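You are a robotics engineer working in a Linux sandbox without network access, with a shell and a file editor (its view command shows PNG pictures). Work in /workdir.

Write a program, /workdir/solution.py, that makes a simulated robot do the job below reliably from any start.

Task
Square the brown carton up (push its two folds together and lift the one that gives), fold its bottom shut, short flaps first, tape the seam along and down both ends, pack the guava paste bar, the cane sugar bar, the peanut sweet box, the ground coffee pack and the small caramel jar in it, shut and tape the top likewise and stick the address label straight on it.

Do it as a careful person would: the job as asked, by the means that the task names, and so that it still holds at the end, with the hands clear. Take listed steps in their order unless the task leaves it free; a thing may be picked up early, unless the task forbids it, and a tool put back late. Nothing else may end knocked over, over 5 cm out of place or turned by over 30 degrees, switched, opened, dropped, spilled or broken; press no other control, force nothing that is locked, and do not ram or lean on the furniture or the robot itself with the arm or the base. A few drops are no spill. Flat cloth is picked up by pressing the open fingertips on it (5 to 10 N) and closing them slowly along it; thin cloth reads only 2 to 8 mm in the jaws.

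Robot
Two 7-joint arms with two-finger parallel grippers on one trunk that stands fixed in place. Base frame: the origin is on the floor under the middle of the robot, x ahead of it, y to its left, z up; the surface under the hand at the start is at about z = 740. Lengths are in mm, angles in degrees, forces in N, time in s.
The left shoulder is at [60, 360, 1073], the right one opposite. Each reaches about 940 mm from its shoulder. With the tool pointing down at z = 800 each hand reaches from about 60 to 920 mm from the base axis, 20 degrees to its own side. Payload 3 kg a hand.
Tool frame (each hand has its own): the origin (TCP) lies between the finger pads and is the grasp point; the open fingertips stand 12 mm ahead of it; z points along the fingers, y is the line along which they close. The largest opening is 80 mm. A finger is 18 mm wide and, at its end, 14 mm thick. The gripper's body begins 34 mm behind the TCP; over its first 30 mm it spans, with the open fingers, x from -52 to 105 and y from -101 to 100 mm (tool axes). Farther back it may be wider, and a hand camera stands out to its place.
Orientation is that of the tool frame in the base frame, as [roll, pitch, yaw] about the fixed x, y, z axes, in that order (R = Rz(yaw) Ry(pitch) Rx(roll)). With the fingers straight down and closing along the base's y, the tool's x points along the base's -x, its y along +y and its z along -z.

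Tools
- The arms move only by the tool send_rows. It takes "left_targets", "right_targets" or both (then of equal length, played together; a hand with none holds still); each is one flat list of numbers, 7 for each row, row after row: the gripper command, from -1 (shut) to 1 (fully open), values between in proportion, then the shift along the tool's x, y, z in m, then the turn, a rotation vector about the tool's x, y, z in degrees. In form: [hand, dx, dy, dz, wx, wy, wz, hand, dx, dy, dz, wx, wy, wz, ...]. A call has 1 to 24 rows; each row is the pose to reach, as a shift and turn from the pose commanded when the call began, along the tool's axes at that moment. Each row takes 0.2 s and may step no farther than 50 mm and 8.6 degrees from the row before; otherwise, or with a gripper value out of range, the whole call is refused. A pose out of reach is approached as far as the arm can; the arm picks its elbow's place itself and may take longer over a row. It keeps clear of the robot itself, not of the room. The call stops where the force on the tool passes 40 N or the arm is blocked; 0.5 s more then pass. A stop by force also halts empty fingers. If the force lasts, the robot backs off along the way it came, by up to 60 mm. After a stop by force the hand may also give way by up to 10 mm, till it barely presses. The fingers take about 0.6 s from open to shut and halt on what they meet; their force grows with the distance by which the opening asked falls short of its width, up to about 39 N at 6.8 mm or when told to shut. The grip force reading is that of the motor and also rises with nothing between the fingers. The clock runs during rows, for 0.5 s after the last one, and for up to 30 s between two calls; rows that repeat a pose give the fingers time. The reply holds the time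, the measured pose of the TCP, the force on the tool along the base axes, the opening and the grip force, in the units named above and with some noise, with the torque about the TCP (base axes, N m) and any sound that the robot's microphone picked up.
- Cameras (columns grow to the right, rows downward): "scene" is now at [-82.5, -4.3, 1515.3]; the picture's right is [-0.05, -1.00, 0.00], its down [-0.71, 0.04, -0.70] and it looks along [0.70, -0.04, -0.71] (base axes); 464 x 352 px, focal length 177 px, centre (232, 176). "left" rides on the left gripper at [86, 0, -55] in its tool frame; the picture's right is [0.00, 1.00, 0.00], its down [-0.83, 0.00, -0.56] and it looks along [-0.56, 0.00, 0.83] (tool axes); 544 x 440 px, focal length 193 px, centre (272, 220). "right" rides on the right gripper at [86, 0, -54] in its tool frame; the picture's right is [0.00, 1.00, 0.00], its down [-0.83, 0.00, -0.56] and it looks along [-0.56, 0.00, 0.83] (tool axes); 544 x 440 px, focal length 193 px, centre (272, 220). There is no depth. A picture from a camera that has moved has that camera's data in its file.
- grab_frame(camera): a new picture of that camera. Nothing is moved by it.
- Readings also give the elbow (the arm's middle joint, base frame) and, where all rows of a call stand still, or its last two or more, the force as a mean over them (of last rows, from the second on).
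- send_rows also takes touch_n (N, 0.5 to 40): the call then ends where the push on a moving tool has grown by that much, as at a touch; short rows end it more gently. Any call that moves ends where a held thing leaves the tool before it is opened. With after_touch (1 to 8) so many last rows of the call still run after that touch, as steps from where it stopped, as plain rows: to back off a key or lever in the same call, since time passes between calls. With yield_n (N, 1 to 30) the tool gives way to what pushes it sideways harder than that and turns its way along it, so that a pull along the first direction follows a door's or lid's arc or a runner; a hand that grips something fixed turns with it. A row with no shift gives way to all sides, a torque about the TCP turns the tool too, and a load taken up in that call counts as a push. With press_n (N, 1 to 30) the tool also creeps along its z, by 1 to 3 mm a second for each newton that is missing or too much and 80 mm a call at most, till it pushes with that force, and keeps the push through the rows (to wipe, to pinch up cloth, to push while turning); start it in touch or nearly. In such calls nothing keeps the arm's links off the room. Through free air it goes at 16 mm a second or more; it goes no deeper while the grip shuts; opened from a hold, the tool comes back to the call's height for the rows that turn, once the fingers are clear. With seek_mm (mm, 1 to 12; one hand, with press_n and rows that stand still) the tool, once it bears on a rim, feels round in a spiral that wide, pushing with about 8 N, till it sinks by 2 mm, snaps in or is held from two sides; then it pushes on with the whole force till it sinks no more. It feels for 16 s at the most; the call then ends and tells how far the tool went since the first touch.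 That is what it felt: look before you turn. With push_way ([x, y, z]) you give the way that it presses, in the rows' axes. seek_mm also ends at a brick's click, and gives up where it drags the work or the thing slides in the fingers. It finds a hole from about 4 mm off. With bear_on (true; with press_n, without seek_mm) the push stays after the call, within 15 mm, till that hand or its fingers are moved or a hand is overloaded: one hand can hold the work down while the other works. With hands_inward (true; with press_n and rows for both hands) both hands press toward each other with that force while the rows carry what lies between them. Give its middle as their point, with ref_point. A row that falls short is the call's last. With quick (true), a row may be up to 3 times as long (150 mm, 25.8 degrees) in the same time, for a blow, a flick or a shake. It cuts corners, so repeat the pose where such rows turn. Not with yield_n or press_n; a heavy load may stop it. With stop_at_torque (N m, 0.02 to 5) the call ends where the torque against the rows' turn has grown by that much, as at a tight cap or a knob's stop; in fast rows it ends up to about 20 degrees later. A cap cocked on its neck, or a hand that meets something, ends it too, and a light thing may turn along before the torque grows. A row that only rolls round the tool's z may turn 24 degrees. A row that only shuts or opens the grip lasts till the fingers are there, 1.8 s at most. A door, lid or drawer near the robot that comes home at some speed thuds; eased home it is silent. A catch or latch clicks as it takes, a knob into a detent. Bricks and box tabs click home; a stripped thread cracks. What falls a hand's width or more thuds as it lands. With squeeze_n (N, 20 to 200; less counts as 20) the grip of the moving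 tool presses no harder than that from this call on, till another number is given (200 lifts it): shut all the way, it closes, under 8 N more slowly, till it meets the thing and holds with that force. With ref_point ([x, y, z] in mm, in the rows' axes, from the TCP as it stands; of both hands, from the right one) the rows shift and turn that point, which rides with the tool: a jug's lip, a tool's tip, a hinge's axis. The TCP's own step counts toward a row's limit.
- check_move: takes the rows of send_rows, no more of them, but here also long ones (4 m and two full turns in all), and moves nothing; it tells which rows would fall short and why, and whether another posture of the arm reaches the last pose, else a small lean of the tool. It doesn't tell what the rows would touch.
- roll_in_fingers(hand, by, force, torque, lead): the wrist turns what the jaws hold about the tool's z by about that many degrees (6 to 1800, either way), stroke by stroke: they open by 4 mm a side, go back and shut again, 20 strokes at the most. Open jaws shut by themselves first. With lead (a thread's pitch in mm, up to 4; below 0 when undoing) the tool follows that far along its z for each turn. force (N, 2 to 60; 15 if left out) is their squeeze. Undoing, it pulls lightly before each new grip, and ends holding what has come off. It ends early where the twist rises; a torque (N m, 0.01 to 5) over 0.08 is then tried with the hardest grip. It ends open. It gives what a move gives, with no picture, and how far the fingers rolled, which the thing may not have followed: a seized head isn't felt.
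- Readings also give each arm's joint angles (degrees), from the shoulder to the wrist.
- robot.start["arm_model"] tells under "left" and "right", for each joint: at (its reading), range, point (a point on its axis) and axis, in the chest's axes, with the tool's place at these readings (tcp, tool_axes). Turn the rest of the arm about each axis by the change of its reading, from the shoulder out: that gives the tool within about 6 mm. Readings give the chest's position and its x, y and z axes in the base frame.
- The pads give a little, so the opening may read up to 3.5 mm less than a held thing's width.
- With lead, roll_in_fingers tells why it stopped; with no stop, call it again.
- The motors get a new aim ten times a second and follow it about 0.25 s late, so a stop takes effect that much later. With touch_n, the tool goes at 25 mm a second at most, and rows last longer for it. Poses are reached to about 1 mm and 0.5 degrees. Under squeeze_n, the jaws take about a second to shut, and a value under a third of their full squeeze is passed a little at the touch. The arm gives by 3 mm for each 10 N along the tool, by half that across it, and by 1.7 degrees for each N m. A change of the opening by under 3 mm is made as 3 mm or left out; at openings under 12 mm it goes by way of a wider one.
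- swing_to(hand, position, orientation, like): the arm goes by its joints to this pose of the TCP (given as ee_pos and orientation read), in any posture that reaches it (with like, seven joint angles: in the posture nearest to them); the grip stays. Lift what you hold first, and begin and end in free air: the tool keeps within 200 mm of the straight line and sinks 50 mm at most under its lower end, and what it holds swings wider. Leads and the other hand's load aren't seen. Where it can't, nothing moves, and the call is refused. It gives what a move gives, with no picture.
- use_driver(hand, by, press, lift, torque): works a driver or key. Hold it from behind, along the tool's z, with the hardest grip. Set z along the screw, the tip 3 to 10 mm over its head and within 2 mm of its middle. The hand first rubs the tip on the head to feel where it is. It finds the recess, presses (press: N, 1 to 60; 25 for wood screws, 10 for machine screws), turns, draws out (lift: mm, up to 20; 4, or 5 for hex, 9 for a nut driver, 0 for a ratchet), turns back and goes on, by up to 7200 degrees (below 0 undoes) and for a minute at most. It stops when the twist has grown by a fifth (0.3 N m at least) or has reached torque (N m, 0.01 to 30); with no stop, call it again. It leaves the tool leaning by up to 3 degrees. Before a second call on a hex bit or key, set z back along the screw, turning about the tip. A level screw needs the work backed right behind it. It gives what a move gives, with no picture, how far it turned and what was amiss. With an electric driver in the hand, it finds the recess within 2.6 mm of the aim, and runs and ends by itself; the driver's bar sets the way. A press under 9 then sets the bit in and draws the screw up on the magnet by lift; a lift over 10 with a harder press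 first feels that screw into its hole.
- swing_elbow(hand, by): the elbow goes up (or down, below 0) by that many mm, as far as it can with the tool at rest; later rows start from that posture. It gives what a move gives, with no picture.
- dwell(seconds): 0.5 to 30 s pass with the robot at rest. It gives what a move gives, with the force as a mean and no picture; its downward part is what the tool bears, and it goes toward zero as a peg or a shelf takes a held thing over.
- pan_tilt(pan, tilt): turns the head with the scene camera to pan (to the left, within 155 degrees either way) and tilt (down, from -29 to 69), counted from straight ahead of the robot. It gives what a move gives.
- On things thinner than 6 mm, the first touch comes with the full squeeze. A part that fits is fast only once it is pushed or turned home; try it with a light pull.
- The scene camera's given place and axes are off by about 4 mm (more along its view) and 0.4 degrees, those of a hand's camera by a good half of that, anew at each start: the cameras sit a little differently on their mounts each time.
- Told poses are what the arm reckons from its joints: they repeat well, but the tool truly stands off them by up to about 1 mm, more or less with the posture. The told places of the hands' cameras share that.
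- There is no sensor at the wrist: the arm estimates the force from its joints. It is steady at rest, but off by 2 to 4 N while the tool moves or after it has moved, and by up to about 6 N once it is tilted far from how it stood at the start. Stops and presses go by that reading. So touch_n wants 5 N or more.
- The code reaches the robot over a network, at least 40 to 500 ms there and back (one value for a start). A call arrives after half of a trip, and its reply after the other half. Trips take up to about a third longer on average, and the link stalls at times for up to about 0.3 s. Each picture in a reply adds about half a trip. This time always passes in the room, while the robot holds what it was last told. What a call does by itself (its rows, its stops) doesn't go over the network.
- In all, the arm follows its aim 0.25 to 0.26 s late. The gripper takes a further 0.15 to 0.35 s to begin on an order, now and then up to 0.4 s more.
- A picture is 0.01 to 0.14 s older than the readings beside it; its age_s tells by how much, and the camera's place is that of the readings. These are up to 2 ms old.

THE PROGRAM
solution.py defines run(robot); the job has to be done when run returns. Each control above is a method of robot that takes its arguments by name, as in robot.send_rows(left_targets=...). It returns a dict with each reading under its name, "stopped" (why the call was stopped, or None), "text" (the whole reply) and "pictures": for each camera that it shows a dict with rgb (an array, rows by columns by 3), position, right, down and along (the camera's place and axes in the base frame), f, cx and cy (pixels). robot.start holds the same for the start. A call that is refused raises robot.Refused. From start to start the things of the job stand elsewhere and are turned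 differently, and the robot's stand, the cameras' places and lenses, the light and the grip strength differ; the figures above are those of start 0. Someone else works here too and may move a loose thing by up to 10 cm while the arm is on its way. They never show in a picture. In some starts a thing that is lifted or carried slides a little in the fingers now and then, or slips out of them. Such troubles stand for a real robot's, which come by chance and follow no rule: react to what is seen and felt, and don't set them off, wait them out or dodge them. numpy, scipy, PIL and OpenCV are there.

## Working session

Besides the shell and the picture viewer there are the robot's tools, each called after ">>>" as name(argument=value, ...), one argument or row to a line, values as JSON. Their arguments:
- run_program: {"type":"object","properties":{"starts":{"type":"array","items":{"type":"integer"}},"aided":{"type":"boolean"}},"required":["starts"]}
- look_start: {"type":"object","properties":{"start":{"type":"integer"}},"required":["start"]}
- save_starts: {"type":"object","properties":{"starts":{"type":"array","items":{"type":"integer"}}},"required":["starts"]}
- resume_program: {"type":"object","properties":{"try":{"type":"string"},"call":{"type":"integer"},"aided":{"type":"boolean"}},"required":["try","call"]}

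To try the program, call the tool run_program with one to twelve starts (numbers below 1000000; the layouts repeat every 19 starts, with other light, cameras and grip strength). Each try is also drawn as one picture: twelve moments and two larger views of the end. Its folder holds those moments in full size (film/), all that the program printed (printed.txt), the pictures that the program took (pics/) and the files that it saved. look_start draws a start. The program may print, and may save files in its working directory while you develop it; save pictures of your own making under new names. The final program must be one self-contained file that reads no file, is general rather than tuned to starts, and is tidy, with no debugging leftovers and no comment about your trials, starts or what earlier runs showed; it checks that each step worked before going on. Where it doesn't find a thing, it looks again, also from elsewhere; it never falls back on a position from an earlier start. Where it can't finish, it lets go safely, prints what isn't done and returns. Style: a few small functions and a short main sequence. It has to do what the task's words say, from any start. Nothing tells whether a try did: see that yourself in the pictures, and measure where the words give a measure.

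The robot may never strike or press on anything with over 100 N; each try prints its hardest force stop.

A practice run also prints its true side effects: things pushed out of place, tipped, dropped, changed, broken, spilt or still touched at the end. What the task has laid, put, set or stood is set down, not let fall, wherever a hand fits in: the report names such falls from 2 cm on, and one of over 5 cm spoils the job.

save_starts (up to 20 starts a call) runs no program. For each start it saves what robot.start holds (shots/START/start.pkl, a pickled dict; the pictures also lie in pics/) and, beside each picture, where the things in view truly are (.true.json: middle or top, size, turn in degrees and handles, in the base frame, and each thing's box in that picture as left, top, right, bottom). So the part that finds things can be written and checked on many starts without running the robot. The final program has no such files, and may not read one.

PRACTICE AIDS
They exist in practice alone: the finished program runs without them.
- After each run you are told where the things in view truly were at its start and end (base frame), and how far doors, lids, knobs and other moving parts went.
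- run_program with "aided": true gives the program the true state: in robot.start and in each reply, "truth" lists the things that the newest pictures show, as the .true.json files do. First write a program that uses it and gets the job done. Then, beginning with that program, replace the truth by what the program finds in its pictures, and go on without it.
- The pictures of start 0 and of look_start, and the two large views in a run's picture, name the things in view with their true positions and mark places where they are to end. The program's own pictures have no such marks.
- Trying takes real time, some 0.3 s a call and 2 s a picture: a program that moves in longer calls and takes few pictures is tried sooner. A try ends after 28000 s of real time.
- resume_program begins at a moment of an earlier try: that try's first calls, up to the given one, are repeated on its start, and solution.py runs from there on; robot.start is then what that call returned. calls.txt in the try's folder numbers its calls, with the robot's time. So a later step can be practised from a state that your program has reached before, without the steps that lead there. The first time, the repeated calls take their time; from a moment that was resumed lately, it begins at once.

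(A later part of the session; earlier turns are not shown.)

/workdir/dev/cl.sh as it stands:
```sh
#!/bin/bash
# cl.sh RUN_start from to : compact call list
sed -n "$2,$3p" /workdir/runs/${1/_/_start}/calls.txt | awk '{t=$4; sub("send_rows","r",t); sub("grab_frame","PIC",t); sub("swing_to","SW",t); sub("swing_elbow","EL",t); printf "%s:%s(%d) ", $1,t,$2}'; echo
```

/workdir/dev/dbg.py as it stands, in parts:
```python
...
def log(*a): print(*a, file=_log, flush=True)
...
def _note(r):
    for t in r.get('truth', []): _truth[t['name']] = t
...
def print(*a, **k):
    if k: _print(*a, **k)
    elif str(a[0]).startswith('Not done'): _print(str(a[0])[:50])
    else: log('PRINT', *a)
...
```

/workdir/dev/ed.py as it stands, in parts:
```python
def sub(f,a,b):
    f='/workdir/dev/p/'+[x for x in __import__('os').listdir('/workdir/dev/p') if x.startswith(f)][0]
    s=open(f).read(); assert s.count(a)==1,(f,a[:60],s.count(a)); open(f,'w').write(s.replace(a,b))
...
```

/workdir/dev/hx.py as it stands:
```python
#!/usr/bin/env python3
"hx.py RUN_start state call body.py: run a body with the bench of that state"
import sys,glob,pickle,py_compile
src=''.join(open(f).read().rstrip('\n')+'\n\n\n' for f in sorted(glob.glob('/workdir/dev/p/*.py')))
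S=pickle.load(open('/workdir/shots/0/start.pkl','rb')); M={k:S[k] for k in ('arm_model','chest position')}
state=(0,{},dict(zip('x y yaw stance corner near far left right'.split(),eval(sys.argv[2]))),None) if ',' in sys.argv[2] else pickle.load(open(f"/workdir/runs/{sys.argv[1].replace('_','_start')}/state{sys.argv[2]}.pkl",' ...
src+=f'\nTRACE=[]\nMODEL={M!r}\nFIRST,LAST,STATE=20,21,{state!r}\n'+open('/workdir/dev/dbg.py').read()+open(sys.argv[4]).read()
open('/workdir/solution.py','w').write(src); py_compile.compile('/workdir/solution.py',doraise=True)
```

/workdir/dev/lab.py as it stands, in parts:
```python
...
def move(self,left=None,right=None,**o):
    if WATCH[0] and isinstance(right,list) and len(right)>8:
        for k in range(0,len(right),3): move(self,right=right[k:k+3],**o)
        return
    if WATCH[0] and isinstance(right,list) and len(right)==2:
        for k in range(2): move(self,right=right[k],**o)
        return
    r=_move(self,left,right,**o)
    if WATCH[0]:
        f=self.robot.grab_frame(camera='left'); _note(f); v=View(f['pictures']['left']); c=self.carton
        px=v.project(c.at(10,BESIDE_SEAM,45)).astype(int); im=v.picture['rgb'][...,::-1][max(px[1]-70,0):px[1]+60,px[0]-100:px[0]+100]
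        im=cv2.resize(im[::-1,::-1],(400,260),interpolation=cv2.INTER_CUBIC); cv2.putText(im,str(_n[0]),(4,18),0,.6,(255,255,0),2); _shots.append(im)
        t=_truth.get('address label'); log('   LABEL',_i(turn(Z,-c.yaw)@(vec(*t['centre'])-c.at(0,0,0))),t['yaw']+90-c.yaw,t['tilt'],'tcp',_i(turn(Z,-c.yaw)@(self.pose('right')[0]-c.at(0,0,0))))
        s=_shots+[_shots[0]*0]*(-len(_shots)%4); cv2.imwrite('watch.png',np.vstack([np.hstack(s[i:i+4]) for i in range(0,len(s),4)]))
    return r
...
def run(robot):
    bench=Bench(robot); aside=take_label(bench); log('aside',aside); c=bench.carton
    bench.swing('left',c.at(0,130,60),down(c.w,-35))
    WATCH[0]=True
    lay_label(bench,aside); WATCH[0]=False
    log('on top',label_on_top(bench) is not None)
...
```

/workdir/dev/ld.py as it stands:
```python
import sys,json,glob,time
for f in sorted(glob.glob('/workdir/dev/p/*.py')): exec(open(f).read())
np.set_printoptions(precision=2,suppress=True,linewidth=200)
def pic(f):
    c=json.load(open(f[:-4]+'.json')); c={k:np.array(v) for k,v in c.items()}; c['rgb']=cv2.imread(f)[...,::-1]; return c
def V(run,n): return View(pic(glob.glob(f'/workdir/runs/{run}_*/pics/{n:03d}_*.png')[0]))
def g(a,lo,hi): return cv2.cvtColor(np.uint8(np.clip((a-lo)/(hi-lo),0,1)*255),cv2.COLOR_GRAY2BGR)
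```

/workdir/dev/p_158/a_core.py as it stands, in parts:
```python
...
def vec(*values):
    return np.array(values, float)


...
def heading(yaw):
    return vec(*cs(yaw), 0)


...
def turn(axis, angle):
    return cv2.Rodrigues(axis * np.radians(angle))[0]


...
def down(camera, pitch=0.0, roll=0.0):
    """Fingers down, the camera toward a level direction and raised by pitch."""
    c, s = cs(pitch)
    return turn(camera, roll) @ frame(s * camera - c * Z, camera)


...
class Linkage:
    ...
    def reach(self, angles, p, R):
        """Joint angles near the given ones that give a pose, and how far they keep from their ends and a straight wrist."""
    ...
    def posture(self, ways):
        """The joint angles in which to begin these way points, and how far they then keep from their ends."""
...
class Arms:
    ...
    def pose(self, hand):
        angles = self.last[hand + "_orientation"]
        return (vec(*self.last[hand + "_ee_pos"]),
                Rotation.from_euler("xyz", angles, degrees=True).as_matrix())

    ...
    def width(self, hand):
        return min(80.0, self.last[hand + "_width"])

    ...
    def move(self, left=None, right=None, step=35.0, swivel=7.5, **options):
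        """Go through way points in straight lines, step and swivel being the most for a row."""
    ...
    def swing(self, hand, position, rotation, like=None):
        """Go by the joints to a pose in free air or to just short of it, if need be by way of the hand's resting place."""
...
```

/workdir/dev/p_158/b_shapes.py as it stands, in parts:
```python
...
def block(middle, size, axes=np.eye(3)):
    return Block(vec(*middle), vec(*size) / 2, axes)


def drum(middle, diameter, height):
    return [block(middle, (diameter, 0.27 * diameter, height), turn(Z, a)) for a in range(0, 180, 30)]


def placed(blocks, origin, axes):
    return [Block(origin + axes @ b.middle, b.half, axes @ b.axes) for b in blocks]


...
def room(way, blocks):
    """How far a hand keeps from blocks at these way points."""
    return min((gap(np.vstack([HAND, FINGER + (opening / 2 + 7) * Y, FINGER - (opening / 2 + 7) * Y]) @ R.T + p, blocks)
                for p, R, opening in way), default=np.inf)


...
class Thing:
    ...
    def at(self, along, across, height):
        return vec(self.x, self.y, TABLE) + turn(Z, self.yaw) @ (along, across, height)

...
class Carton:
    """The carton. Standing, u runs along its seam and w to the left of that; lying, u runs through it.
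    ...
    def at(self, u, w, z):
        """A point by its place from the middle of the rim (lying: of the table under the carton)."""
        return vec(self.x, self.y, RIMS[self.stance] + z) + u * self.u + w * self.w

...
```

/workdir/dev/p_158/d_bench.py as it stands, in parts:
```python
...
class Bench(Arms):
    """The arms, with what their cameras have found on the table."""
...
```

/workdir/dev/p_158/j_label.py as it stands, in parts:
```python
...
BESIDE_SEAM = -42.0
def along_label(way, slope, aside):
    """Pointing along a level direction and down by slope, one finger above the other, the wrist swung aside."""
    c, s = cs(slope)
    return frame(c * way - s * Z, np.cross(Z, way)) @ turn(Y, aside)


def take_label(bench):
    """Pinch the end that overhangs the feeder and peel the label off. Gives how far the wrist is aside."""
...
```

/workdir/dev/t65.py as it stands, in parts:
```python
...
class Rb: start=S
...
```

```bash
cd /workdir/dev; cat > x5.py <<'E'

def run(robot):
    bench=Bench(robot); c=bench.carton
    loc=lambda p: np.round(turn(Z,-c.yaw)@(vec(*p)-c.at(0,0,0)),1).tolist()
    def show(tag):
        for cam in ('left','right'): _note(bench.robot.grab_frame(camera=cam))
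        t=_truth['address label']; p,R=bench.pose('right')
        log(tag,'tcp',loc(p),'label',loc(t['centre']),t['yaw']+90-c.yaw,t['tilt'],'in tool',np.round(R.T@(vec(*t['centre'])-p),1).tolist(),'w',bench.width('right'))
    aside=take_label(bench); log('aside',aside); show('taken')
    def held(u, z, slope=55, opening=0):
        R = along_label(c.u, slope, aside)
        return c.at(u, BESIDE_SEAM, z) + opening / 2 * R[:, 1], R, opening
    bench.swing('left',c.at(40,110,150),down(c.w,-10))
    bench.swing("right", vec(640, -300, 1080), down(-Y)); show('via')
    bench.swing("right", *held(4, 200)[:2], [-5, 17, 38, 120, -100, 22, -120]); show('200')
    bench.move(right=held(4, 130), step=10); show('130')
    bench.move(right=held(4, 109), step=10); show('109')
    bench.move(right=[held(7, 99), held(-21, 79)], step=5); show('79')
    bench.move(right=[held(-36, 55), held(-39, 43)], step=5); show('43')
E
./hx.py 149_165 "628.25,3.375,-42.44,'upright',90,90,90,90,90" 418 x5.py
```

```text
{'x': 628.25, 'y': 3.375, 'yaw': -42.44, 'stance': 'upright', 'corner': 90, 'near': 90, 'far': 90, 'left': 90, 'right': 90}
```

>>> resume_program(
  try="149_start165",
  call=418,
  aided=true,
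)

```text
start 165: the program ran to its end; ended at 888 s after 33 calls; force stops 0; side effects: sweets label is still touched; picture: runs/161_start165/film.png
truly, at the start (base frame, mm): guava paste bar middle [599.0, 365.0, 756.0], turned -108.0 degrees; brown carton inside top [665.0, 125.0, 828.0], turned -90.0 degrees; cane sugar bar middle [688.0, 309.0, 754.0], turned -69.0 degrees; peanut sweet box middle [890.0, 330.0, 757.0], turned -9.0 degrees; ground coffee pack middle [736.0, 512.0, 759.0], turned 178.0 degrees; small caramel jar middle [615.0, 477.0, 770.0], turned -46.0 degrees; address label middle [695.0, -435.0, 815.0], turned -90.0 degrees; brown carton back bottom flap middle [616.0, -45.0, 752.0], turned to 0.0 degrees (shut 90.0, open 0.0); brown carton back wall middle [710.0, -45.0, 752.0], turned to 178.0 degrees (shut 90.0, open 0.0); brown carton front bottom flap middle [616.0, 125.0, 742.0], turned to 0.0 degrees (shut 90.0, open 0.0); red tape gun middle [724.0, -266.0, 769.0], turned 2.0 degrees; brown carton back top flap middle [804.0, -45.0, 752.0], turned to 0.0 degrees (shut 90.0, open 0.0); brown carton left bottom flap middle [620.0, 160.0, 749.0], turned to 0.0 degrees (shut 90.0, open 0.0); brown carton left wall middle [710.0, 160.0, 749.0], turned to 2.0 degrees (shut 90.0, open 0.0); brown carton front top flap middle [804.0, 125.0, 742.0], turned to 0.0 degrees (shut 90.0, open 0.0); brown carton left top flap middle [800.0, 160.0, 749.0], turned to 0.0 degrees (shut 90.0, open 0.0)
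truly, at the end (base frame, mm): brown carton middle [571.0, -59.0, 792.0], turned 138.0 degrees; address label middle [609.0, -31.0, 867.0], turned -130.0 degrees; brown carton front top flap middle [600.0, -27.0, 843.0], turned to 90.2 degrees (shut 90.0, open 0.0); brown carton right top flap middle [570.0, 58.0, 839.0], turned to 90.0 degrees (shut 90.0, open 0.0); brown carton back top flap middle [657.0, 38.0, 843.0], turned to 90.2 degrees (shut 90.0, open 0.0); brown carton right wall middle [538.0, 87.0, 792.0], turned to 89.7 degrees (shut 90.0, open 0.0); brown carton left top flap middle [687.0, -47.0, 839.0], turned to 90.0 degrees (shut 90.0, open 0.0); brown carton back wall middle [686.0, 71.0, 792.0], turned to 90.3 degrees (shut 90.0, open 0.0); brown carton left wall middle [719.0, -76.0, 792.0], turned to 89.7 degrees (shut 90.0, open 0.0); red tape gun middle [685.0, -244.0, 769.0], turned 2.0 degrees; leaflet middle [1069.0, 50.0, 873.0], turned -90.0 degrees
truly, parts that move: brown carton back bottom flap turns from 90 (shut) to 0 (open) degrees: 0 at the start, 0 to 0 on the way, 0 at the end; brown carton back wall turns from 90 (shut) to 0 (open) degrees: 178 at the start, 90.3 to 178 on the way, 90.3 at the end; brown carton front bottom flap turns from 90 (shut) to 0 (open) degrees: 0 at the start, 0 to 0 on the way, 0 at the end; brown carton back top flap turns from 90 (shut) to 0 (open) degrees: 0 at the start, 0 to 90.3 on the way, 90.2 at the end; brown carton left bottom flap turns from 90 (shut) to 0 (open) degrees: 0 at the start, 0 to 0 on the way, 0 at the end; brown carton left wall turns from 90 (shut) to 0 (open) degrees: 2 at the start, 2 to 89.7 on the way, 89.7 at the end; brown carton front top flap turns from 90 (shut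) to 0 (open) degrees: 0 at the start, 0 to 90.2 on the way, 90.2 at the end; brown carton left top flap turns from 90 (shut) to 0 (open) degrees: 0 at the start, 0 to 90 on the way, 90 at the end
```

```bash
cd /workdir/dev; grep -v '^  [0-9]' /workdir/runs/161_start165/log.txt; ls /workdir/runs/161_start165/pics | grep png | tr '\n' ' '; python3 - <<'E'
import glob,cv2,numpy as np
d='/workdir/runs/161_start165/pics/'
fs=sorted(glob.glob(d+'*.png'))
L=[f for f in fs if 'left' in f][-7:]; R=[f for f in fs if 'right' in f][-7:]
a=np.hstack([cv2.imread(f)[40:400,130:410] for f in R[:6]]); b=np.hstack([cv2.imread(f)[40:400,130:410] for f in L[:6]])
cv2.imwrite('/tmp/a.png',np.vstack([a,b]))
E
```

```text
FIT 421 address  1.00 694 -433 -0 | err -1.0 1.8 -0.4 tilt 0
FIT 424 address  1.00 697 -436 -1 | err 2.0 -1.0 -1.1 tilt 0
FELT room addres 252
aside 38.73398860455568
taken tcp [282.3, -334.9, 222.7] label [307.7, -307.2, 181.0] 44.44 53 in tool [-31.3, -7.9, 45.9] w 0.3
via tcp [213.4, -216.1, 236.7] label [191.1, -191.6, 190.0] 222.44 90 in tool [-33.2, 0.1, 46.6] w 0.3
200 tcp [3.8, -41.5, 199.8] label [31.7, -36.5, 150.0] 2.4399999999999977 63 in tool [-31.7, -5.6, 47.4] w 0.3
130 tcp [4.4, -42.4, 130.4] label [32.4, -37.3, 80.0] 2.4399999999999977 63 in tool [-31.9, -6.1, 47.9] w 0.3
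109 tcp [3.7, -41.7, 108.5] label [31.0, -37.2, 59.0] 2.4399999999999977 63 in tool [-31.9, -6.0, 46.5] w 0.3
79 tcp [-20.6, -42.1, 78.9] label [20.4, -37.5, 41.0] 2.4399999999999977 42 in tool [-30.6, 11.9, 45.4] w 0.3
43 tcp [-39.7, -42.4, 43.3] label [9.0, -38.4, 24.0] 2.4399999999999977 15 in tool [-24.5, 28.9, 36.5] w 0.3
474_right.png 477_right.png 480_right.png 487_left.png 488_right.png 491_left.png 492_right.png 494_left.png 495_right.png 497_left.png 498_right.png 500_left.png 501_right.png 503_left.png 504_right.png 506_left.png 507_right.png 
```

View /tmp/a.png

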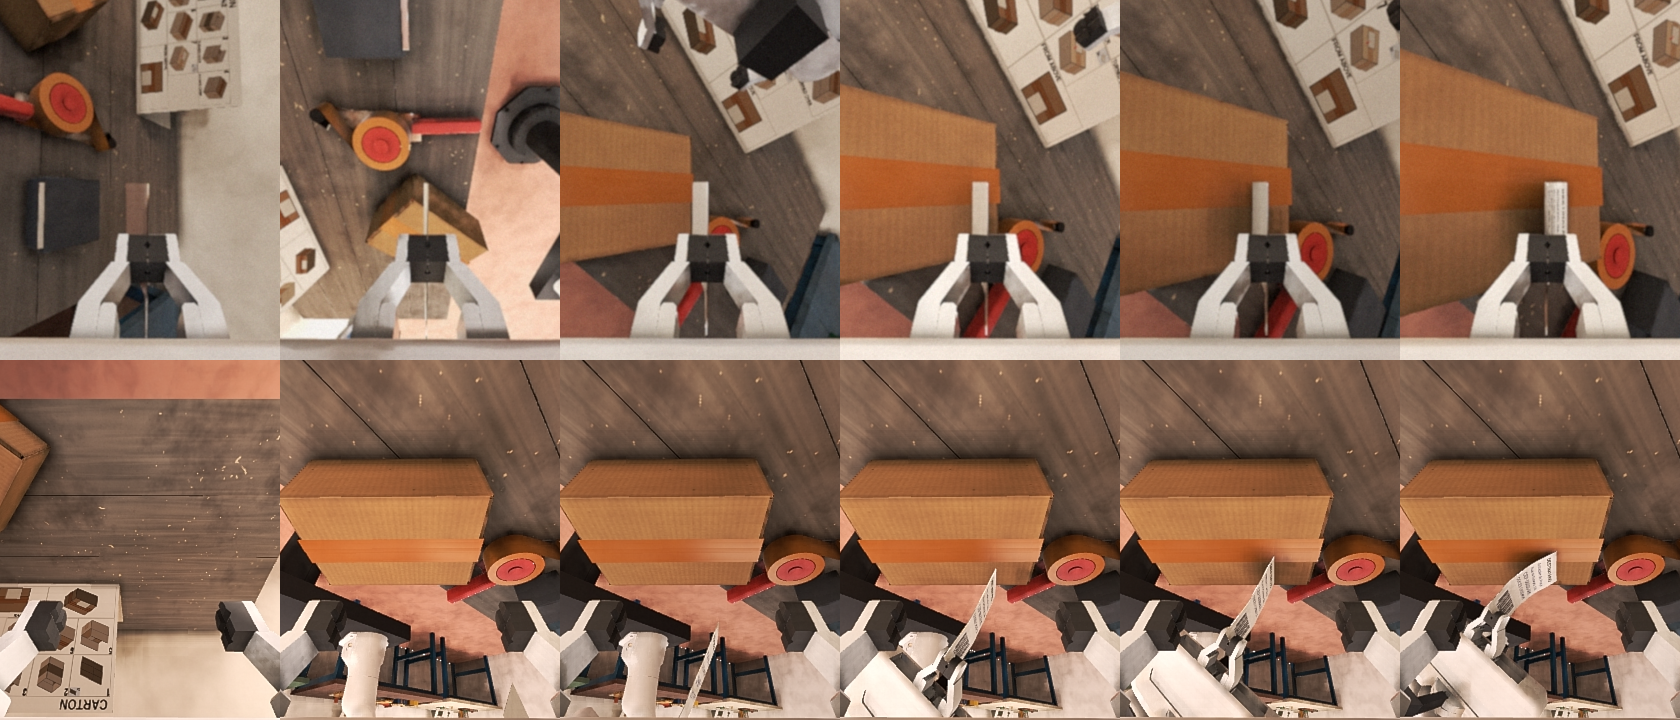

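```bash
cd /workdir/dev; head -12 t65.py | cut -c1-200; grep -n "def work_spot" -A12 p/*.py; cat > t69.py <<'E'
exec(open('t65.py').read().split('for k in (2,3,0)')[0])
B=Bench(Rb()); Ll,Lr=B.linkage['left'],B.linkage['right']
def hand_blocks(p,R): return placed([block((0, 0, -72), (56, 200, 76)), block((-37, 0, -63), (30, 30, 43)),block((88, 0, -63), (33, 20, 43)),block((0,0,-11),(18,28,46)), *drum((0, 0, -220), 96, 220)[::2]],p,R)
for y,yaw in ((-20,-45),(0,-40),(82,-37)):
    c=Carton(626,y,yaw,'upright',near=90,far=90,left=90,right=90)
    for tw,pitch in ((0,-15),(0,-10),(30,-15),(45,-20),(60,-25),(180,15),(210,20)):
        R=down(heading(yaw+tw),pitch); p=c.at(48,BESIDE_SEAM,12); up=p-110*R[:,2]+40*c.w
        q,m=Ll.posture([(up,R),(p,R)])
        cl=[min(room([(p,R,0),(up,R,0),((p+up)/2,R,0)],hand_blocks(c.at(-39,BESIDE_SEAM,43),along_label(heading(yaw+s),55,a))) for s in (-30,0,30)) for a in (16,32,48)]
        print(y,yaw,tw,pitch,q.round(),round(m),np.round(cl))
for y,yaw in ((-20,-45),(0,-40),(82,-37)):
  for a in (16,32,48):
    o=[]
    for s in (-30,-15,0,15,30):
        c=Carton(626,y,yaw,'upright'); R=along_label(heading(yaw+s),55,a); q=vec(-5, 17, 38, 120, -100, 22, -120); ms=[]
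        Lr.low[4],Lr.high[4]=-170,170
        for u,z in ((4,200),(4,109),(-39,43)):
            q,m=Lr.reach(q,c.at(-39,BESIDE_SEAM,z)+(u+39)*heading(yaw+s),R); ms.append(m)
        o.append(round(min(ms)))
    print(y,yaw,a,o)
E
python3 t69.py
```

```text
from ld import *
import pickle,sys
LAY=json.load(open('lay.json')); KEY={GUN:'gun',LABEL:'label'}
S=pickle.load(open('/workdir/shots/0/start.pkl','rb'))
class Rb: start=S
GP=np.vstack([skin(b,10) for b in GUN_BODY])-(GRIP,0,29)
def path(B,g,uend=163,UB=275):
    c=B.carton; p,R,_=gun_grasp(g); r=Roller(B); low=max(-46,TABLE+64-RIMS[c.stance]); pe,Re,_=r.way(uend,low,60); pe=vec(*pe[:2],950)
    t=vec(*c.at(UB,-160,0)[:2],890); p=vec(*p[:2],889)
    ways=[(p,R),(t,R),(t,turn(Z,-80)@GUN_TO_TOOL),(t,turn(Z,c.yaw-115)@GUN_TO_TOOL),(pe,Re)]
    out=[]
    for (a,A),(b,Bm) in zip(ways,ways[1:]):
p/e_square.py:127:def work_spot(bench):
p/e_square.py-128-    """The standing carton, turned so that both arms get at its ends and placed clear of the gun."""
p/e_square.py-129-    y = max(-25, gun_stand(bench, bench.obstacles(GUN)).at(GRIP, 0, 0)[1] + 262)
p/e_square.py-130-    return dict(x=626, y=y, yaw=np.interp(y, (-30, 70), (-45, -39)))
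p/e_square.py-131-
p/e_square.py-132-
p/e_square.py-133-def stand_up(bench):
p/e_square.py-134-    """Take the lying tube by its upper bottom flap and stand it with that end up."""
p/e_square.py-135-    carton = bench.carton
p/e_square.py-136-    goal = Carton(**work_spot(bench), stance="bottom up", corner=carton.corner)
p/e_square.py-137-    p, R = carton.at(-121, -SIDE * cs(carton.corner)[0], 175), frame(carton.u, -carton.w)
p/e_square.py-138-    bench.park("left")
p/e_square.py-139-    bench.move(right=[(p + 170 * Z, down(-carton.u), 40), (p - 36 * carton.u + 120 * Z, R),
-20 -45 0 -15 [  37.   64.   -2.   32.   -0.   99. -190.] -90 [ -3.  -7. -16.]
-20 -45 0 -10 [  36.   53.   -1.   51.   -1.   86. -189.] 14 [-11. -14. -16.]
-20 -45 30 -15 [  32.   70.    3.   20.    1.  104. -161.] -90 [ -3.  -8. -15.]
-20 -45 45 -20 [  24.   44.   10.   70.    3.   83. -148.] -90 [  1.  -5. -14.]
-20 -45 60 -25 [  18.   53.   18.   57.    3.   88. -134.] -90 [ -3.  -4. -10.]
-20 -45 180 15 [ 36.  72.  -2.  17.  -0. 105. -10.] -90 [-24. -18. -14.]
-20 -45 210 20 [29. 58.  6. 45.  0. 97. 19.] -90 [-25. -28. -27.]
0 -40 0 -15 [  34.   69.   -1.   22.   -1.  103. -186.] -90 [ -3.  -7. -16.]
0 -40 0 -10 [  34.   50.   -0.   57.   -1.   83. -186.] 20 [-11. -14. -16.]
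0 -40 30 -15 [  22.   63.   24.   37.  -14.   97. -154.] 0 [ -3.  -8. -15.]
0 -40 45 -20 [  26.   68.    8.   25.    4.  103. -144.] -90 [  1.  -5. -14.]
0 -40 60 -25 [  23.   75.   13.   14.    6.  108. -131.] -90 [ -3.  -4. -10.]
0 -40 180 15 [ 34.  69.  -1.  23.  -1. 103.  -6.] -90 [-24. -18. -14.]
0 -40 210 20 [26. 44.  7. 69.  2. 85. 21.] -90 [-25. -28. -27.]
82 -37 0 -15 [  29.   46.   -1.   64.   -2.   85. -189.] 20 [ -3.  -7. -16.]
82 -37 0 -10 [  28.   39.   -0.   76.   -1.   75. -189.] 20 [-11. -14. -16.]
82 -37 30 -15 [  24.   45.    1.   66.    4.   84. -163.] 29 [ -3.  -8. -15.]
82 -37 45 -20 [  21.   49.    3.   58.    8.   90. -150.] 21 [  1.  -5. -14.]
82 -37 60 -25 [  17.   50.    5.   58.   13.   90. -139.] 21 [ -3.  -4. -10.]
82 -37 180 15 [29. 46. -1. 64. -2. 85. -9.] 27 [-24. -18. -14.]
82 -37 210 20 [23. 54.  2. 50.  5. 95. 17.] 13 [-25. -28. -27.]
-20 -45 16 [59, 55, 49, 37, 26]
-20 -45 32 [50, 44, 30, 17, 9]
-20 -45 48 [44, 33, 19, 9, -5]
0 -40 16 [60, 56, 46, 35, 21]
0 -40 32 [51, 41, 28, 15, 10]
0 -40 48 [45, 30, 17, 7, -3]
82 -37 16 [58, 63, 51, 40, 25]
82 -37 32 [62, 49, 36, 23, 9]
82 -37 48 [53, 37, 22, 10, 9]
```

```bash
cd /workdir/dev; cat /workdir/runs/160_start169/printed.txt | cut -c1-200 | head; grep -v '^  [0-9]' /workdir/runs/160_start169/log.txt | head -20; ls /workdir/runs/159_start169/film; ./cl.sh 159_169 430 480;  ls -d /workdir/runs/15[0-2]*; grep -h LABEL /workdir/runs/152_start165/log.txt
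```

```text
      LABEL in tool [-35 -9 43] yaw 1.0 tilt 51 [76.0, 114.0, 0.0]
      LABEL in tool [-36 1 45] yaw 180.0 tilt 90 [76.0, 114.0, 0.0]
      LABEL in tool [-37 -6 44] yaw -41.0 tilt 63 [76.0, 114.0, 0.0]
      LABEL in tool [-37 -7 44] yaw -41.0 tilt 63 [76.0, 114.0, 0.0]
      LABEL in tool [-36 -6 44] yaw -41.0 tilt 63 [76.0, 114.0, 0.0]
      LABEL in tool [-29 -26 52] yaw -40.0 tilt 91 [76.0, 114.0, 0.0]
      LABEL in tool [-48 27 92] yaw -48.0 tilt 180 [76.0, 114.0, 0.0]
      LABEL in tool [-48 40 91] yaw -48.0 tilt 180 [76.0, 114.0, 0.0]
      LABEL in tool [-134 35 212] yaw -48.0 tilt 180 [76.0, 114.0, 0.0]
00_0s.png
01_37s.png
02_86s.png
03_132s.png
04_186s.png
05_302s.png
06_429s.png
07_656s.png
08_771s.png
09_903s.png
10_1113s.png
11_1246s.png
430:r(904) 431:PIC(904) 432:r(906) 433:r(907) 434:r(909) 435:r(910) 436:r(914) 437:r(915) 438:SW(919) 439:SW(922) 440:r(925) 441:r(929) 442:r(933) 443:r(935) 444:r(937) 445:r(940) 446:PIC(940) 447:SW(945) 448:r(946) 449:r(949) 450:r(949) 451:r(950) 452:r(952) 453:r(953) 454:r(954) 455:r(956) 456:r(957) 457:r(958) 458:r(960) 459:r(961) 460:r(962) 461:r(964) 462:r(965) 463:r(966) 464:r(968) 465:r(969) 466:r(971) 467:r(973) 468:r(974) 469:r(975) 470:r(977) 471:r(977) 472:r(979) 473:r(981) 474:r(981) 475:r(982) 476:r(985) 477:r(985) 478:r(986) 479:r(988) 480:r(989) 
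/workdir/runs/150_start165
/workdir/runs/151_start165
/workdir/runs/152_start165
   LABEL [29 -41 62] 0.4399999999999977 63 tcp [3 -42 109]
   LABEL [7 -40 24] -0.5600000000000023 16 tcp [-39 -42 42]
   LABEL [7 -40 25] -0.5600000000000023 27 tcp [-28 -42 45]
   LABEL [7 -40 25] -0.5600000000000023 28 tcp [-22 -42 41]
   LABEL [5 -40 25] -0.5600000000000023 28 tcp [-14 -42 34]
   LABEL [6 -41 24] -0.5600000000000023 21 tcp [-8 -42 26]
   LABEL [8 -39 22] 0.4399999999999977 25 tcp [-5 -42 22]
   LABEL [10 -39 21] 0.4399999999999977 15 tcp [-5 -42 19]
   LABEL [10 -39 17] 1.4399999999999977 10 tcp [-9 -41 19]
   LABEL [7 -39 4] 1.4399999999999977 5 tcp [-14 -41 19]
   LABEL [2 -39 4] 0.4399999999999977 5 tcp [-19 -42 19]
   LABEL [-4 -39 4] 0.4399999999999977 5 tcp [-25 -42 19]
   LABEL [-5 -40 2] 0.4399999999999977 0 tcp [-40 -42 142]
```

```bash
cd /workdir/dev; cat > /tmp/e.py <<'E'
from ed import sub
sub('j_','''    bench.move(right=[held(7, 99), held(-21, 79), held(-36, 55), held(-39, 43)], step=5)
    bench.move(right=[held(*place) for place in np.linspace((-39, 43, 55, 14), (-33, 24, 94, 56), 13)])
''','''    bench.move(right=[held(7, 99), held(-21, 79), held(-36, 55), held(-39, 43)], step=5)
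    bench.move(right=held(-39, 34, 68), step=3, swivel=3)
    bench.move(right=held(-37, 27, 82), step=3, swivel=3)
    bench.move(right=[held(*place) for place in np.linspace((-37, 27, 82, 14), (-33, 24, 94, 56), 12)])
''')
E
cp p/j_label.py /tmp/j_158.py; PYTHONPATH=. python3 /tmp/e.py; ./lab.py 418 628.25,3.375,-42.44
```

```text
(no output)
```

>>> resume_program(
  try="149_start165",
  call=418,
  aided=true,
)

```text
start 165: the program ran to its end; ended at 904 s after 38 calls; force stops 0; side effects: none; picture: runs/162_start165/film.png
truly, at the start (base frame, mm): guava paste bar middle [599.0, 365.0, 756.0], turned -108.0 degrees; brown carton inside top [665.0, 125.0, 828.0], turned -90.0 degrees; cane sugar bar middle [688.0, 309.0, 754.0], turned -69.0 degrees; peanut sweet box middle [890.0, 330.0, 757.0], turned -9.0 degrees; ground coffee pack middle [736.0, 512.0, 759.0], turned 178.0 degrees; small caramel jar middle [615.0, 477.0, 770.0], turned -46.0 degrees; address label middle [695.0, -435.0, 815.0], turned -90.0 degrees; brown carton back bottom flap middle [616.0, -45.0, 752.0], turned to 0.0 degrees (shut 90.0, open 0.0); brown carton back wall middle [710.0, -45.0, 752.0], turned to 178.0 degrees (shut 90.0, open 0.0); brown carton front bottom flap middle [616.0, 125.0, 742.0], turned to 0.0 degrees (shut 90.0, open 0.0); red tape gun middle [724.0, -266.0, 769.0], turned 2.0 degrees; brown carton back top flap middle [804.0, -45.0, 752.0], turned to 0.0 degrees (shut 90.0, open 0.0); brown carton left bottom flap middle [620.0, 160.0, 749.0], turned to 0.0 degrees (shut 90.0, open 0.0); brown carton left wall middle [710.0, 160.0, 749.0], turned to 2.0 degrees (shut 90.0, open 0.0); brown carton front top flap middle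 [804.0, 125.0, 742.0], turned to 0.0 degrees (shut 90.0, open 0.0); brown carton left top flap middle [800.0, 160.0, 749.0], turned to 0.0 degrees (shut 90.0, open 0.0)
truly, at the end (base frame, mm): brown carton middle [571.0, -63.0, 792.0], turned 138.0 degrees; address label middle [600.0, -25.0, 845.0], turned -131.0 degrees; brown carton back top flap middle [659.0, 34.0, 843.0], turned to 90.1 degrees (shut 90.0, open 0.0); brown carton back wall middle [688.0, 66.0, 792.0], turned to 90.3 degrees (shut 90.0, open 0.0); brown carton front top flap middle [600.0, -31.0, 843.0], turned to 90.2 degrees (shut 90.0, open 0.0); brown carton right top flap middle [572.0, 55.0, 839.0], turned to 89.9 degrees (shut 90.0, open 0.0); brown carton left top flap middle [688.0, -52.0, 839.0], turned to 89.9 degrees (shut 90.0, open 0.0); brown carton back bottom flap middle [659.0, 34.0, 742.0], turned to 90.0 degrees (shut 90.0, open 0.0); brown carton right wall middle [540.0, 84.0, 792.0], turned to 89.7 degrees (shut 90.0, open 0.0); brown carton left wall middle [720.0, -81.0, 792.0], turned to 89.7 degrees (shut 90.0, open 0.0); red tape gun middle [685.0, -244.0, 769.0], turned 2.0 degrees; leaflet middle [1069.0, 50.0, 873.0], turned -90.0 degrees
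truly, parts that move: brown carton back bottom flap turns from 90 (shut) to 0 (open) degrees: 0 at the start, 0 to 90 on the way, 90 at the end; brown carton back wall turns from 90 (shut) to 0 (open) degrees: 178 at the start, 90.3 to 178 on the way, 90.3 at the end; brown carton front bottom flap turns from 90 (shut) to 0 (open) degrees: 0 at the start, 0 to 0 on the way, 0 at the end; brown carton back top flap turns from 90 (shut) to 0 (open) degrees: 0 at the start, 0 to 90.3 on the way, 90.1 at the end; brown carton left bottom flap turns from 90 (shut) to 0 (open) degrees: 0 at the start, 0 to 0 on the way, 0 at the end; brown carton left wall turns from 90 (shut) to 0 (open) degrees: 2 at the start, 2 to 89.7 on the way, 89.7 at the end; brown carton front top flap turns from 90 (shut) to 0 (open) degrees: 0 at the start, 0 to 90.2 on the way, 90.2 at the end; brown carton left top flap turns from 90 (shut) to 0 (open) degrees: 0 at the start, 0 to 90 on the way, 89.9 at the end
```

```bash
cd /workdir/dev; grep -h 'LABEL\|on top' /workdir/runs/162_start165/log.txt; cp /workdir/runs/162_start165/watch.png /tmp/a.png
```

```text
   LABEL [31 -34 60] 3.4399999999999977 63 tcp [4 -42 109]
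   LABEL [8 -36 24] 4.439999999999998 14 tcp [-40 -42 43]
   LABEL [6 -40 20] 0.4399999999999977 1 tcp [-39 -42 36]
   LABEL [10 -39 20] 0.4399999999999977 0 tcp [-31 -41 36]
   LABEL [7 -39 20] 0.4399999999999977 0 tcp [-25 -42 28]
   LABEL [8 -40 20] 0.4399999999999977 0 tcp [-18 -42 26]
   LABEL [8 -39 20] 0.4399999999999977 0 tcp [-12 -42 24]
   LABEL [9 -40 20] 0.4399999999999977 0 tcp [-4 -41 22]
   LABEL [9 -40 20] 0.4399999999999977 0 tcp [-5 -41 19]
   LABEL [1 -40 12] 1.4399999999999977 0 tcp [-13 -41 19]
   LABEL [-2 -40 2] 1.4399999999999977 0 tcp [-41 -43 143]
on top True
```

View /tmp/a.png

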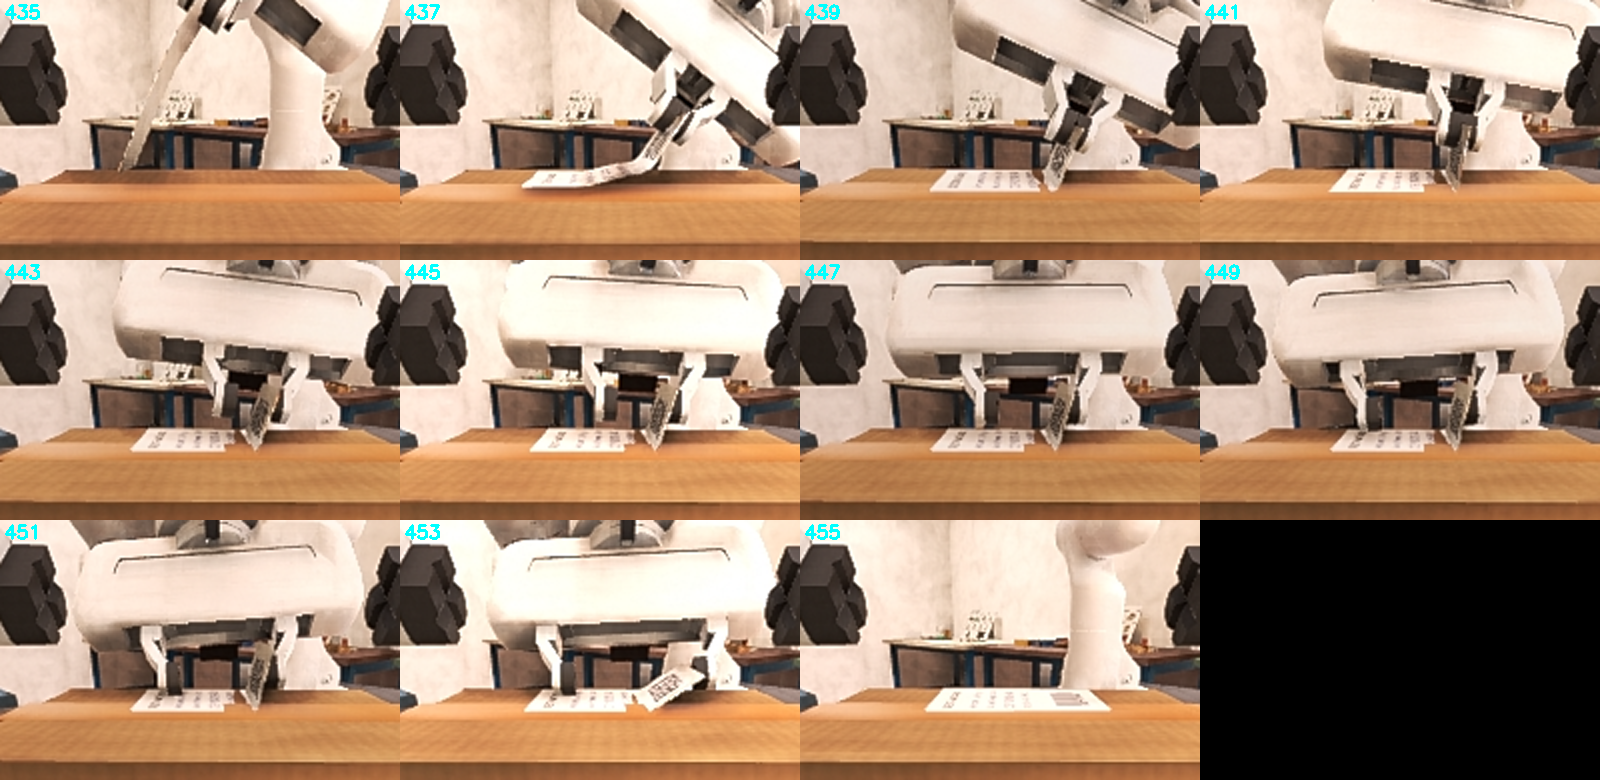

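```bash
cd /workdir/dev; cp /tmp/j_158.py p/j_label.py; cat > /tmp/e.py <<'E'
from ed import sub
sub('j_','''    bench.move(right=[held(7, 99), held(-21, 79), held(-36, 55), held(-39, 43)], step=5)
    bench.move(right=[held(*place) for place in np.linspace((-39, 43, 55, 14), (-33, 24, 94, 56), 13)])
''','''    bench.move(right=[held(2, 99), held(-26, 79), held(-41, 55), held(-43, 43)], step=5)
    bench.move(right=[held(-33, 41, 72), held(-21, 42, 92)], step=3, swivel=3)
    bench.move(right=[held(*place) for place in np.linspace((-21, 42, 92, 14), (-24, 24, 94, 56), 10)])
''')
sub('j_','held(4, 200)','held(0, 200)'); sub('j_','held(4, 109)','held(0, 109)')
sub('j_','held(-80, 140, 85, 80)','held(-72, 140, 85, 80)')
E
PYTHONPATH=. python3 /tmp/e.py; sed -i 's/    lay_label(bench,aside); WATCH/    lay_label(bench,aside+SKEW); WATCH/; s/^src+=.\x27\x27$/src+=f"SKEW={float(sys.argv[3])}"+\x27\x27\x27/' lab.py; sed -i "s/'tcp',_i(turn(Z,-c.yaw)@(self.pose('right')\[0\]-c.at(0,0,0))))/'tcp',_i(turn(Z,-c.yaw)@(self.pose('right')[0]-c.at(0,0,0))),'F',_i(self.force('right')))/" lab.py; ./lab.py 418 628.25,3.375,-42.44 -25; grep -n SKEW /workdir/solution.py
```

```text
1761:SKEW=-25.0
1783:    lay_label(bench,aside+SKEW); WATCH[0]=False
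```

>>> resume_program(
  try="149_start165",
  call=418,
  aided=true,
)

```text
start 165: the program ran to its end; ended at 904 s after 38 calls; force stops 0; side effects: none; picture: runs/163_start165/film.png
truly, at the start (base frame, mm): guava paste bar middle [599.0, 365.0, 756.0], turned -108.0 degrees; brown carton inside top [665.0, 125.0, 828.0], turned -90.0 degrees; cane sugar bar middle [688.0, 309.0, 754.0], turned -69.0 degrees; peanut sweet box middle [890.0, 330.0, 757.0], turned -9.0 degrees; ground coffee pack middle [736.0, 512.0, 759.0], turned 178.0 degrees; small caramel jar middle [615.0, 477.0, 770.0], turned -46.0 degrees; address label middle [695.0, -435.0, 815.0], turned -90.0 degrees; brown carton back bottom flap middle [616.0, -45.0, 752.0], turned to 0.0 degrees (shut 90.0, open 0.0); brown carton back wall middle [710.0, -45.0, 752.0], turned to 178.0 degrees (shut 90.0, open 0.0); brown carton front bottom flap middle [616.0, 125.0, 742.0], turned to 0.0 degrees (shut 90.0, open 0.0); red tape gun middle [724.0, -266.0, 769.0], turned 2.0 degrees; brown carton back top flap middle [804.0, -45.0, 752.0], turned to 0.0 degrees (shut 90.0, open 0.0); brown carton left bottom flap middle [620.0, 160.0, 749.0], turned to 0.0 degrees (shut 90.0, open 0.0); brown carton left wall middle [710.0, 160.0, 749.0], turned to 2.0 degrees (shut 90.0, open 0.0); brown carton front top flap middle [804.0, 125.0, 742.0], turned to 0.0 degrees (shut 90.0, open 0.0); brown carton left top flap middle [800.0, 160.0, 749.0], turned to 0.0 degrees (shut 90.0, open 0.0)
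truly, at the end (base frame, mm): brown carton middle [575.0, -62.0, 792.0], turned 139.0 degrees; address label middle [625.0, -50.0, 845.0], turned -135.0 degrees; brown carton back top flap middle [660.0, 37.0, 843.0], turned to 90.2 degrees (shut 90.0, open 0.0); brown carton back wall middle [689.0, 69.0, 792.0], turned to 90.3 degrees (shut 90.0, open 0.0); brown carton front top flap middle [603.0, -29.0, 843.0], turned to 90.2 degrees (shut 90.0, open 0.0); brown carton right top flap middle [573.0, 56.0, 839.0], turned to 89.9 degrees (shut 90.0, open 0.0); brown carton left top flap middle [691.0, -48.0, 839.0], turned to 89.9 degrees (shut 90.0, open 0.0); brown carton back bottom flap middle [660.0, 37.0, 742.0], turned to 90.0 degrees (shut 90.0, open 0.0); brown carton left wall middle [723.0, -77.0, 792.0], turned to 89.7 degrees (shut 90.0, open 0.0); brown carton right wall middle [540.0, 84.0, 792.0], turned to 89.7 degrees (shut 90.0, open 0.0); red tape gun middle [685.0, -244.0, 769.0], turned 2.0 degrees; leaflet middle [1069.0, 50.0, 873.0], turned -90.0 degrees
truly, parts that move: brown carton back bottom flap turns from 90 (shut) to 0 (open) degrees: 0 at the start, 0 to 90 on the way, 90 at the end; brown carton back wall turns from 90 (shut) to 0 (open) degrees: 178 at the start, 90.3 to 178 on the way, 90.3 at the end; brown carton front bottom flap turns from 90 (shut) to 0 (open) degrees: 0 at the start, 0 to 0 on the way, 0 at the end; brown carton back top flap turns from 90 (shut) to 0 (open) degrees: 0 at the start, 0 to 90.3 on the way, 90.2 at the end; brown carton left bottom flap turns from 90 (shut) to 0 (open) degrees: 0 at the start, 0 to 0 on the way, 0 at the end; brown carton left wall turns from 90 (shut) to 0 (open) degrees: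 2 at the start, 2 to 89.7 on the way, 89.7 at the end; brown carton front top flap turns from 90 (shut) to 0 (open) degrees: 0 at the start, 0 to 90.2 on the way, 90.2 at the end; brown carton left top flap turns from 90 (shut) to 0 (open) degrees: 0 at the start, 0 to 90 on the way, 89.9 at the end
```

```bash
cd /workdir/dev; grep -h 'LABEL\|on top' /workdir/runs/163_start165/log.txt; cp /workdir/runs/163_start165/watch.png /tmp/a.png
```

```text
   LABEL [23 -64 66] -14.560000000000002 63 tcp [0 -42 109] F [2 0 -2]
   LABEL [2 -59 30] -14.560000000000002 25 tcp [-42 -42 43] F [1 -2 -3]
   LABEL [7 -55 32] -7.560000000000002 25 tcp [-35 -42 45] F [0 0 5]
   LABEL [13 -53 33] 1.4399999999999977 26 tcp [-22 -42 47] F [-3 -4 10]
   LABEL [30 -42 26] 0.4399999999999977 21 tcp [-11 -42 38] F [0 -1 -1]
   LABEL [29 -43 2] -3.5600000000000023 0 tcp [-4 -42 31] F [0 -1 0]
   LABEL [29 -43 2] -3.5600000000000023 0 tcp [2 -42 24] F [0 -2 0]
   LABEL [29 -43 2] -3.5600000000000023 0 tcp [3 -42 22] F [0 -1 0]
   LABEL [29 -43 2] -3.5600000000000023 0 tcp [3 -42 18] F [-1 -3 8]
   LABEL [34 -42 2] -2.5600000000000023 0 tcp [-5 -41 18] F [6 -7 8]
   LABEL [34 -42 2] -2.5600000000000023 0 tcp [-32 -43 143] F [0 -2 -3]
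on top True
```

View /tmp/a.png

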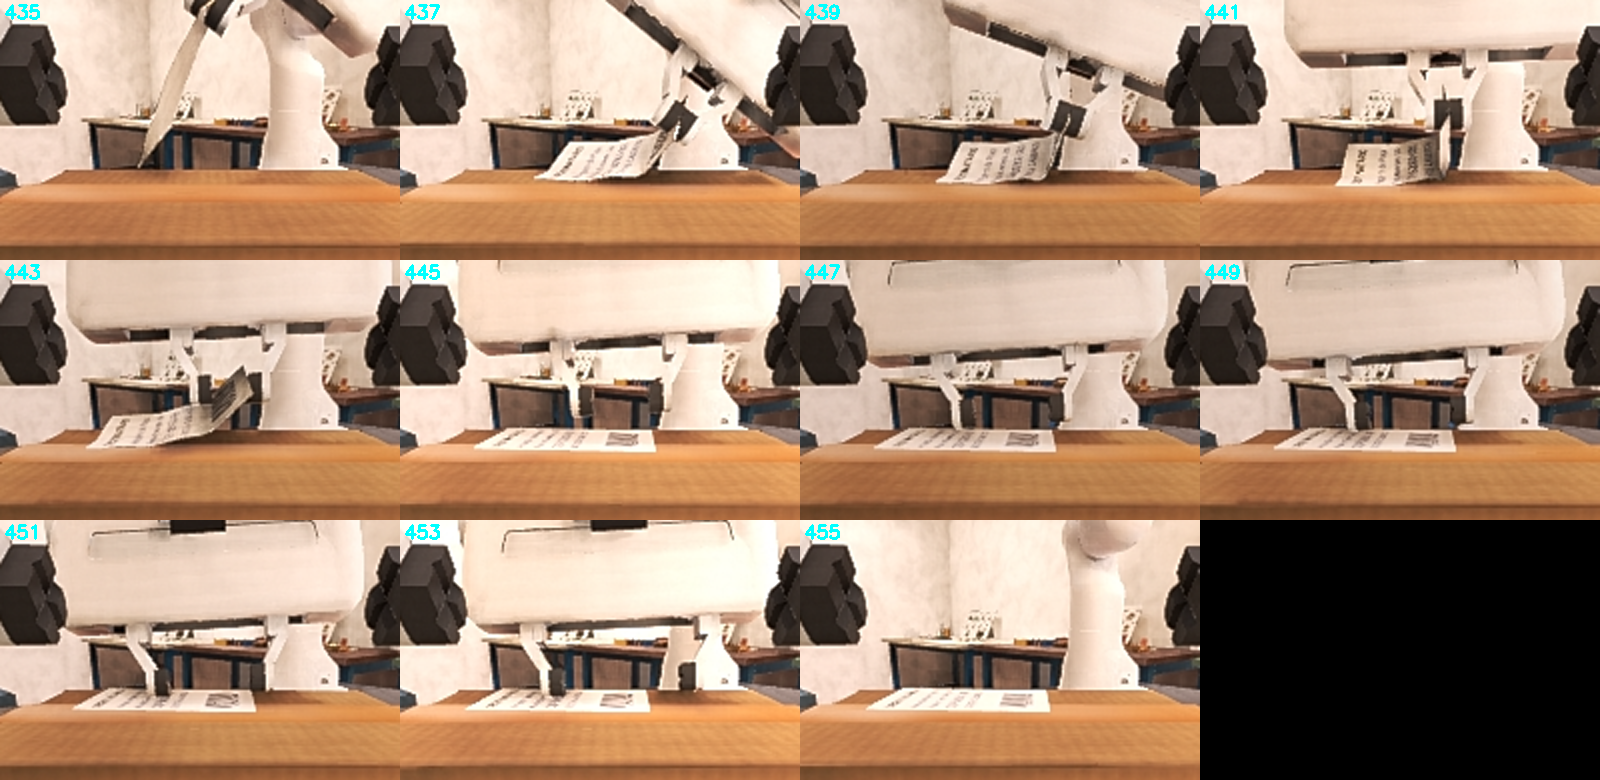

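```bash
cd /workdir/dev; ./lab.py 418 628.25,3.375,-42.44 0
```

```text
(no output)
```

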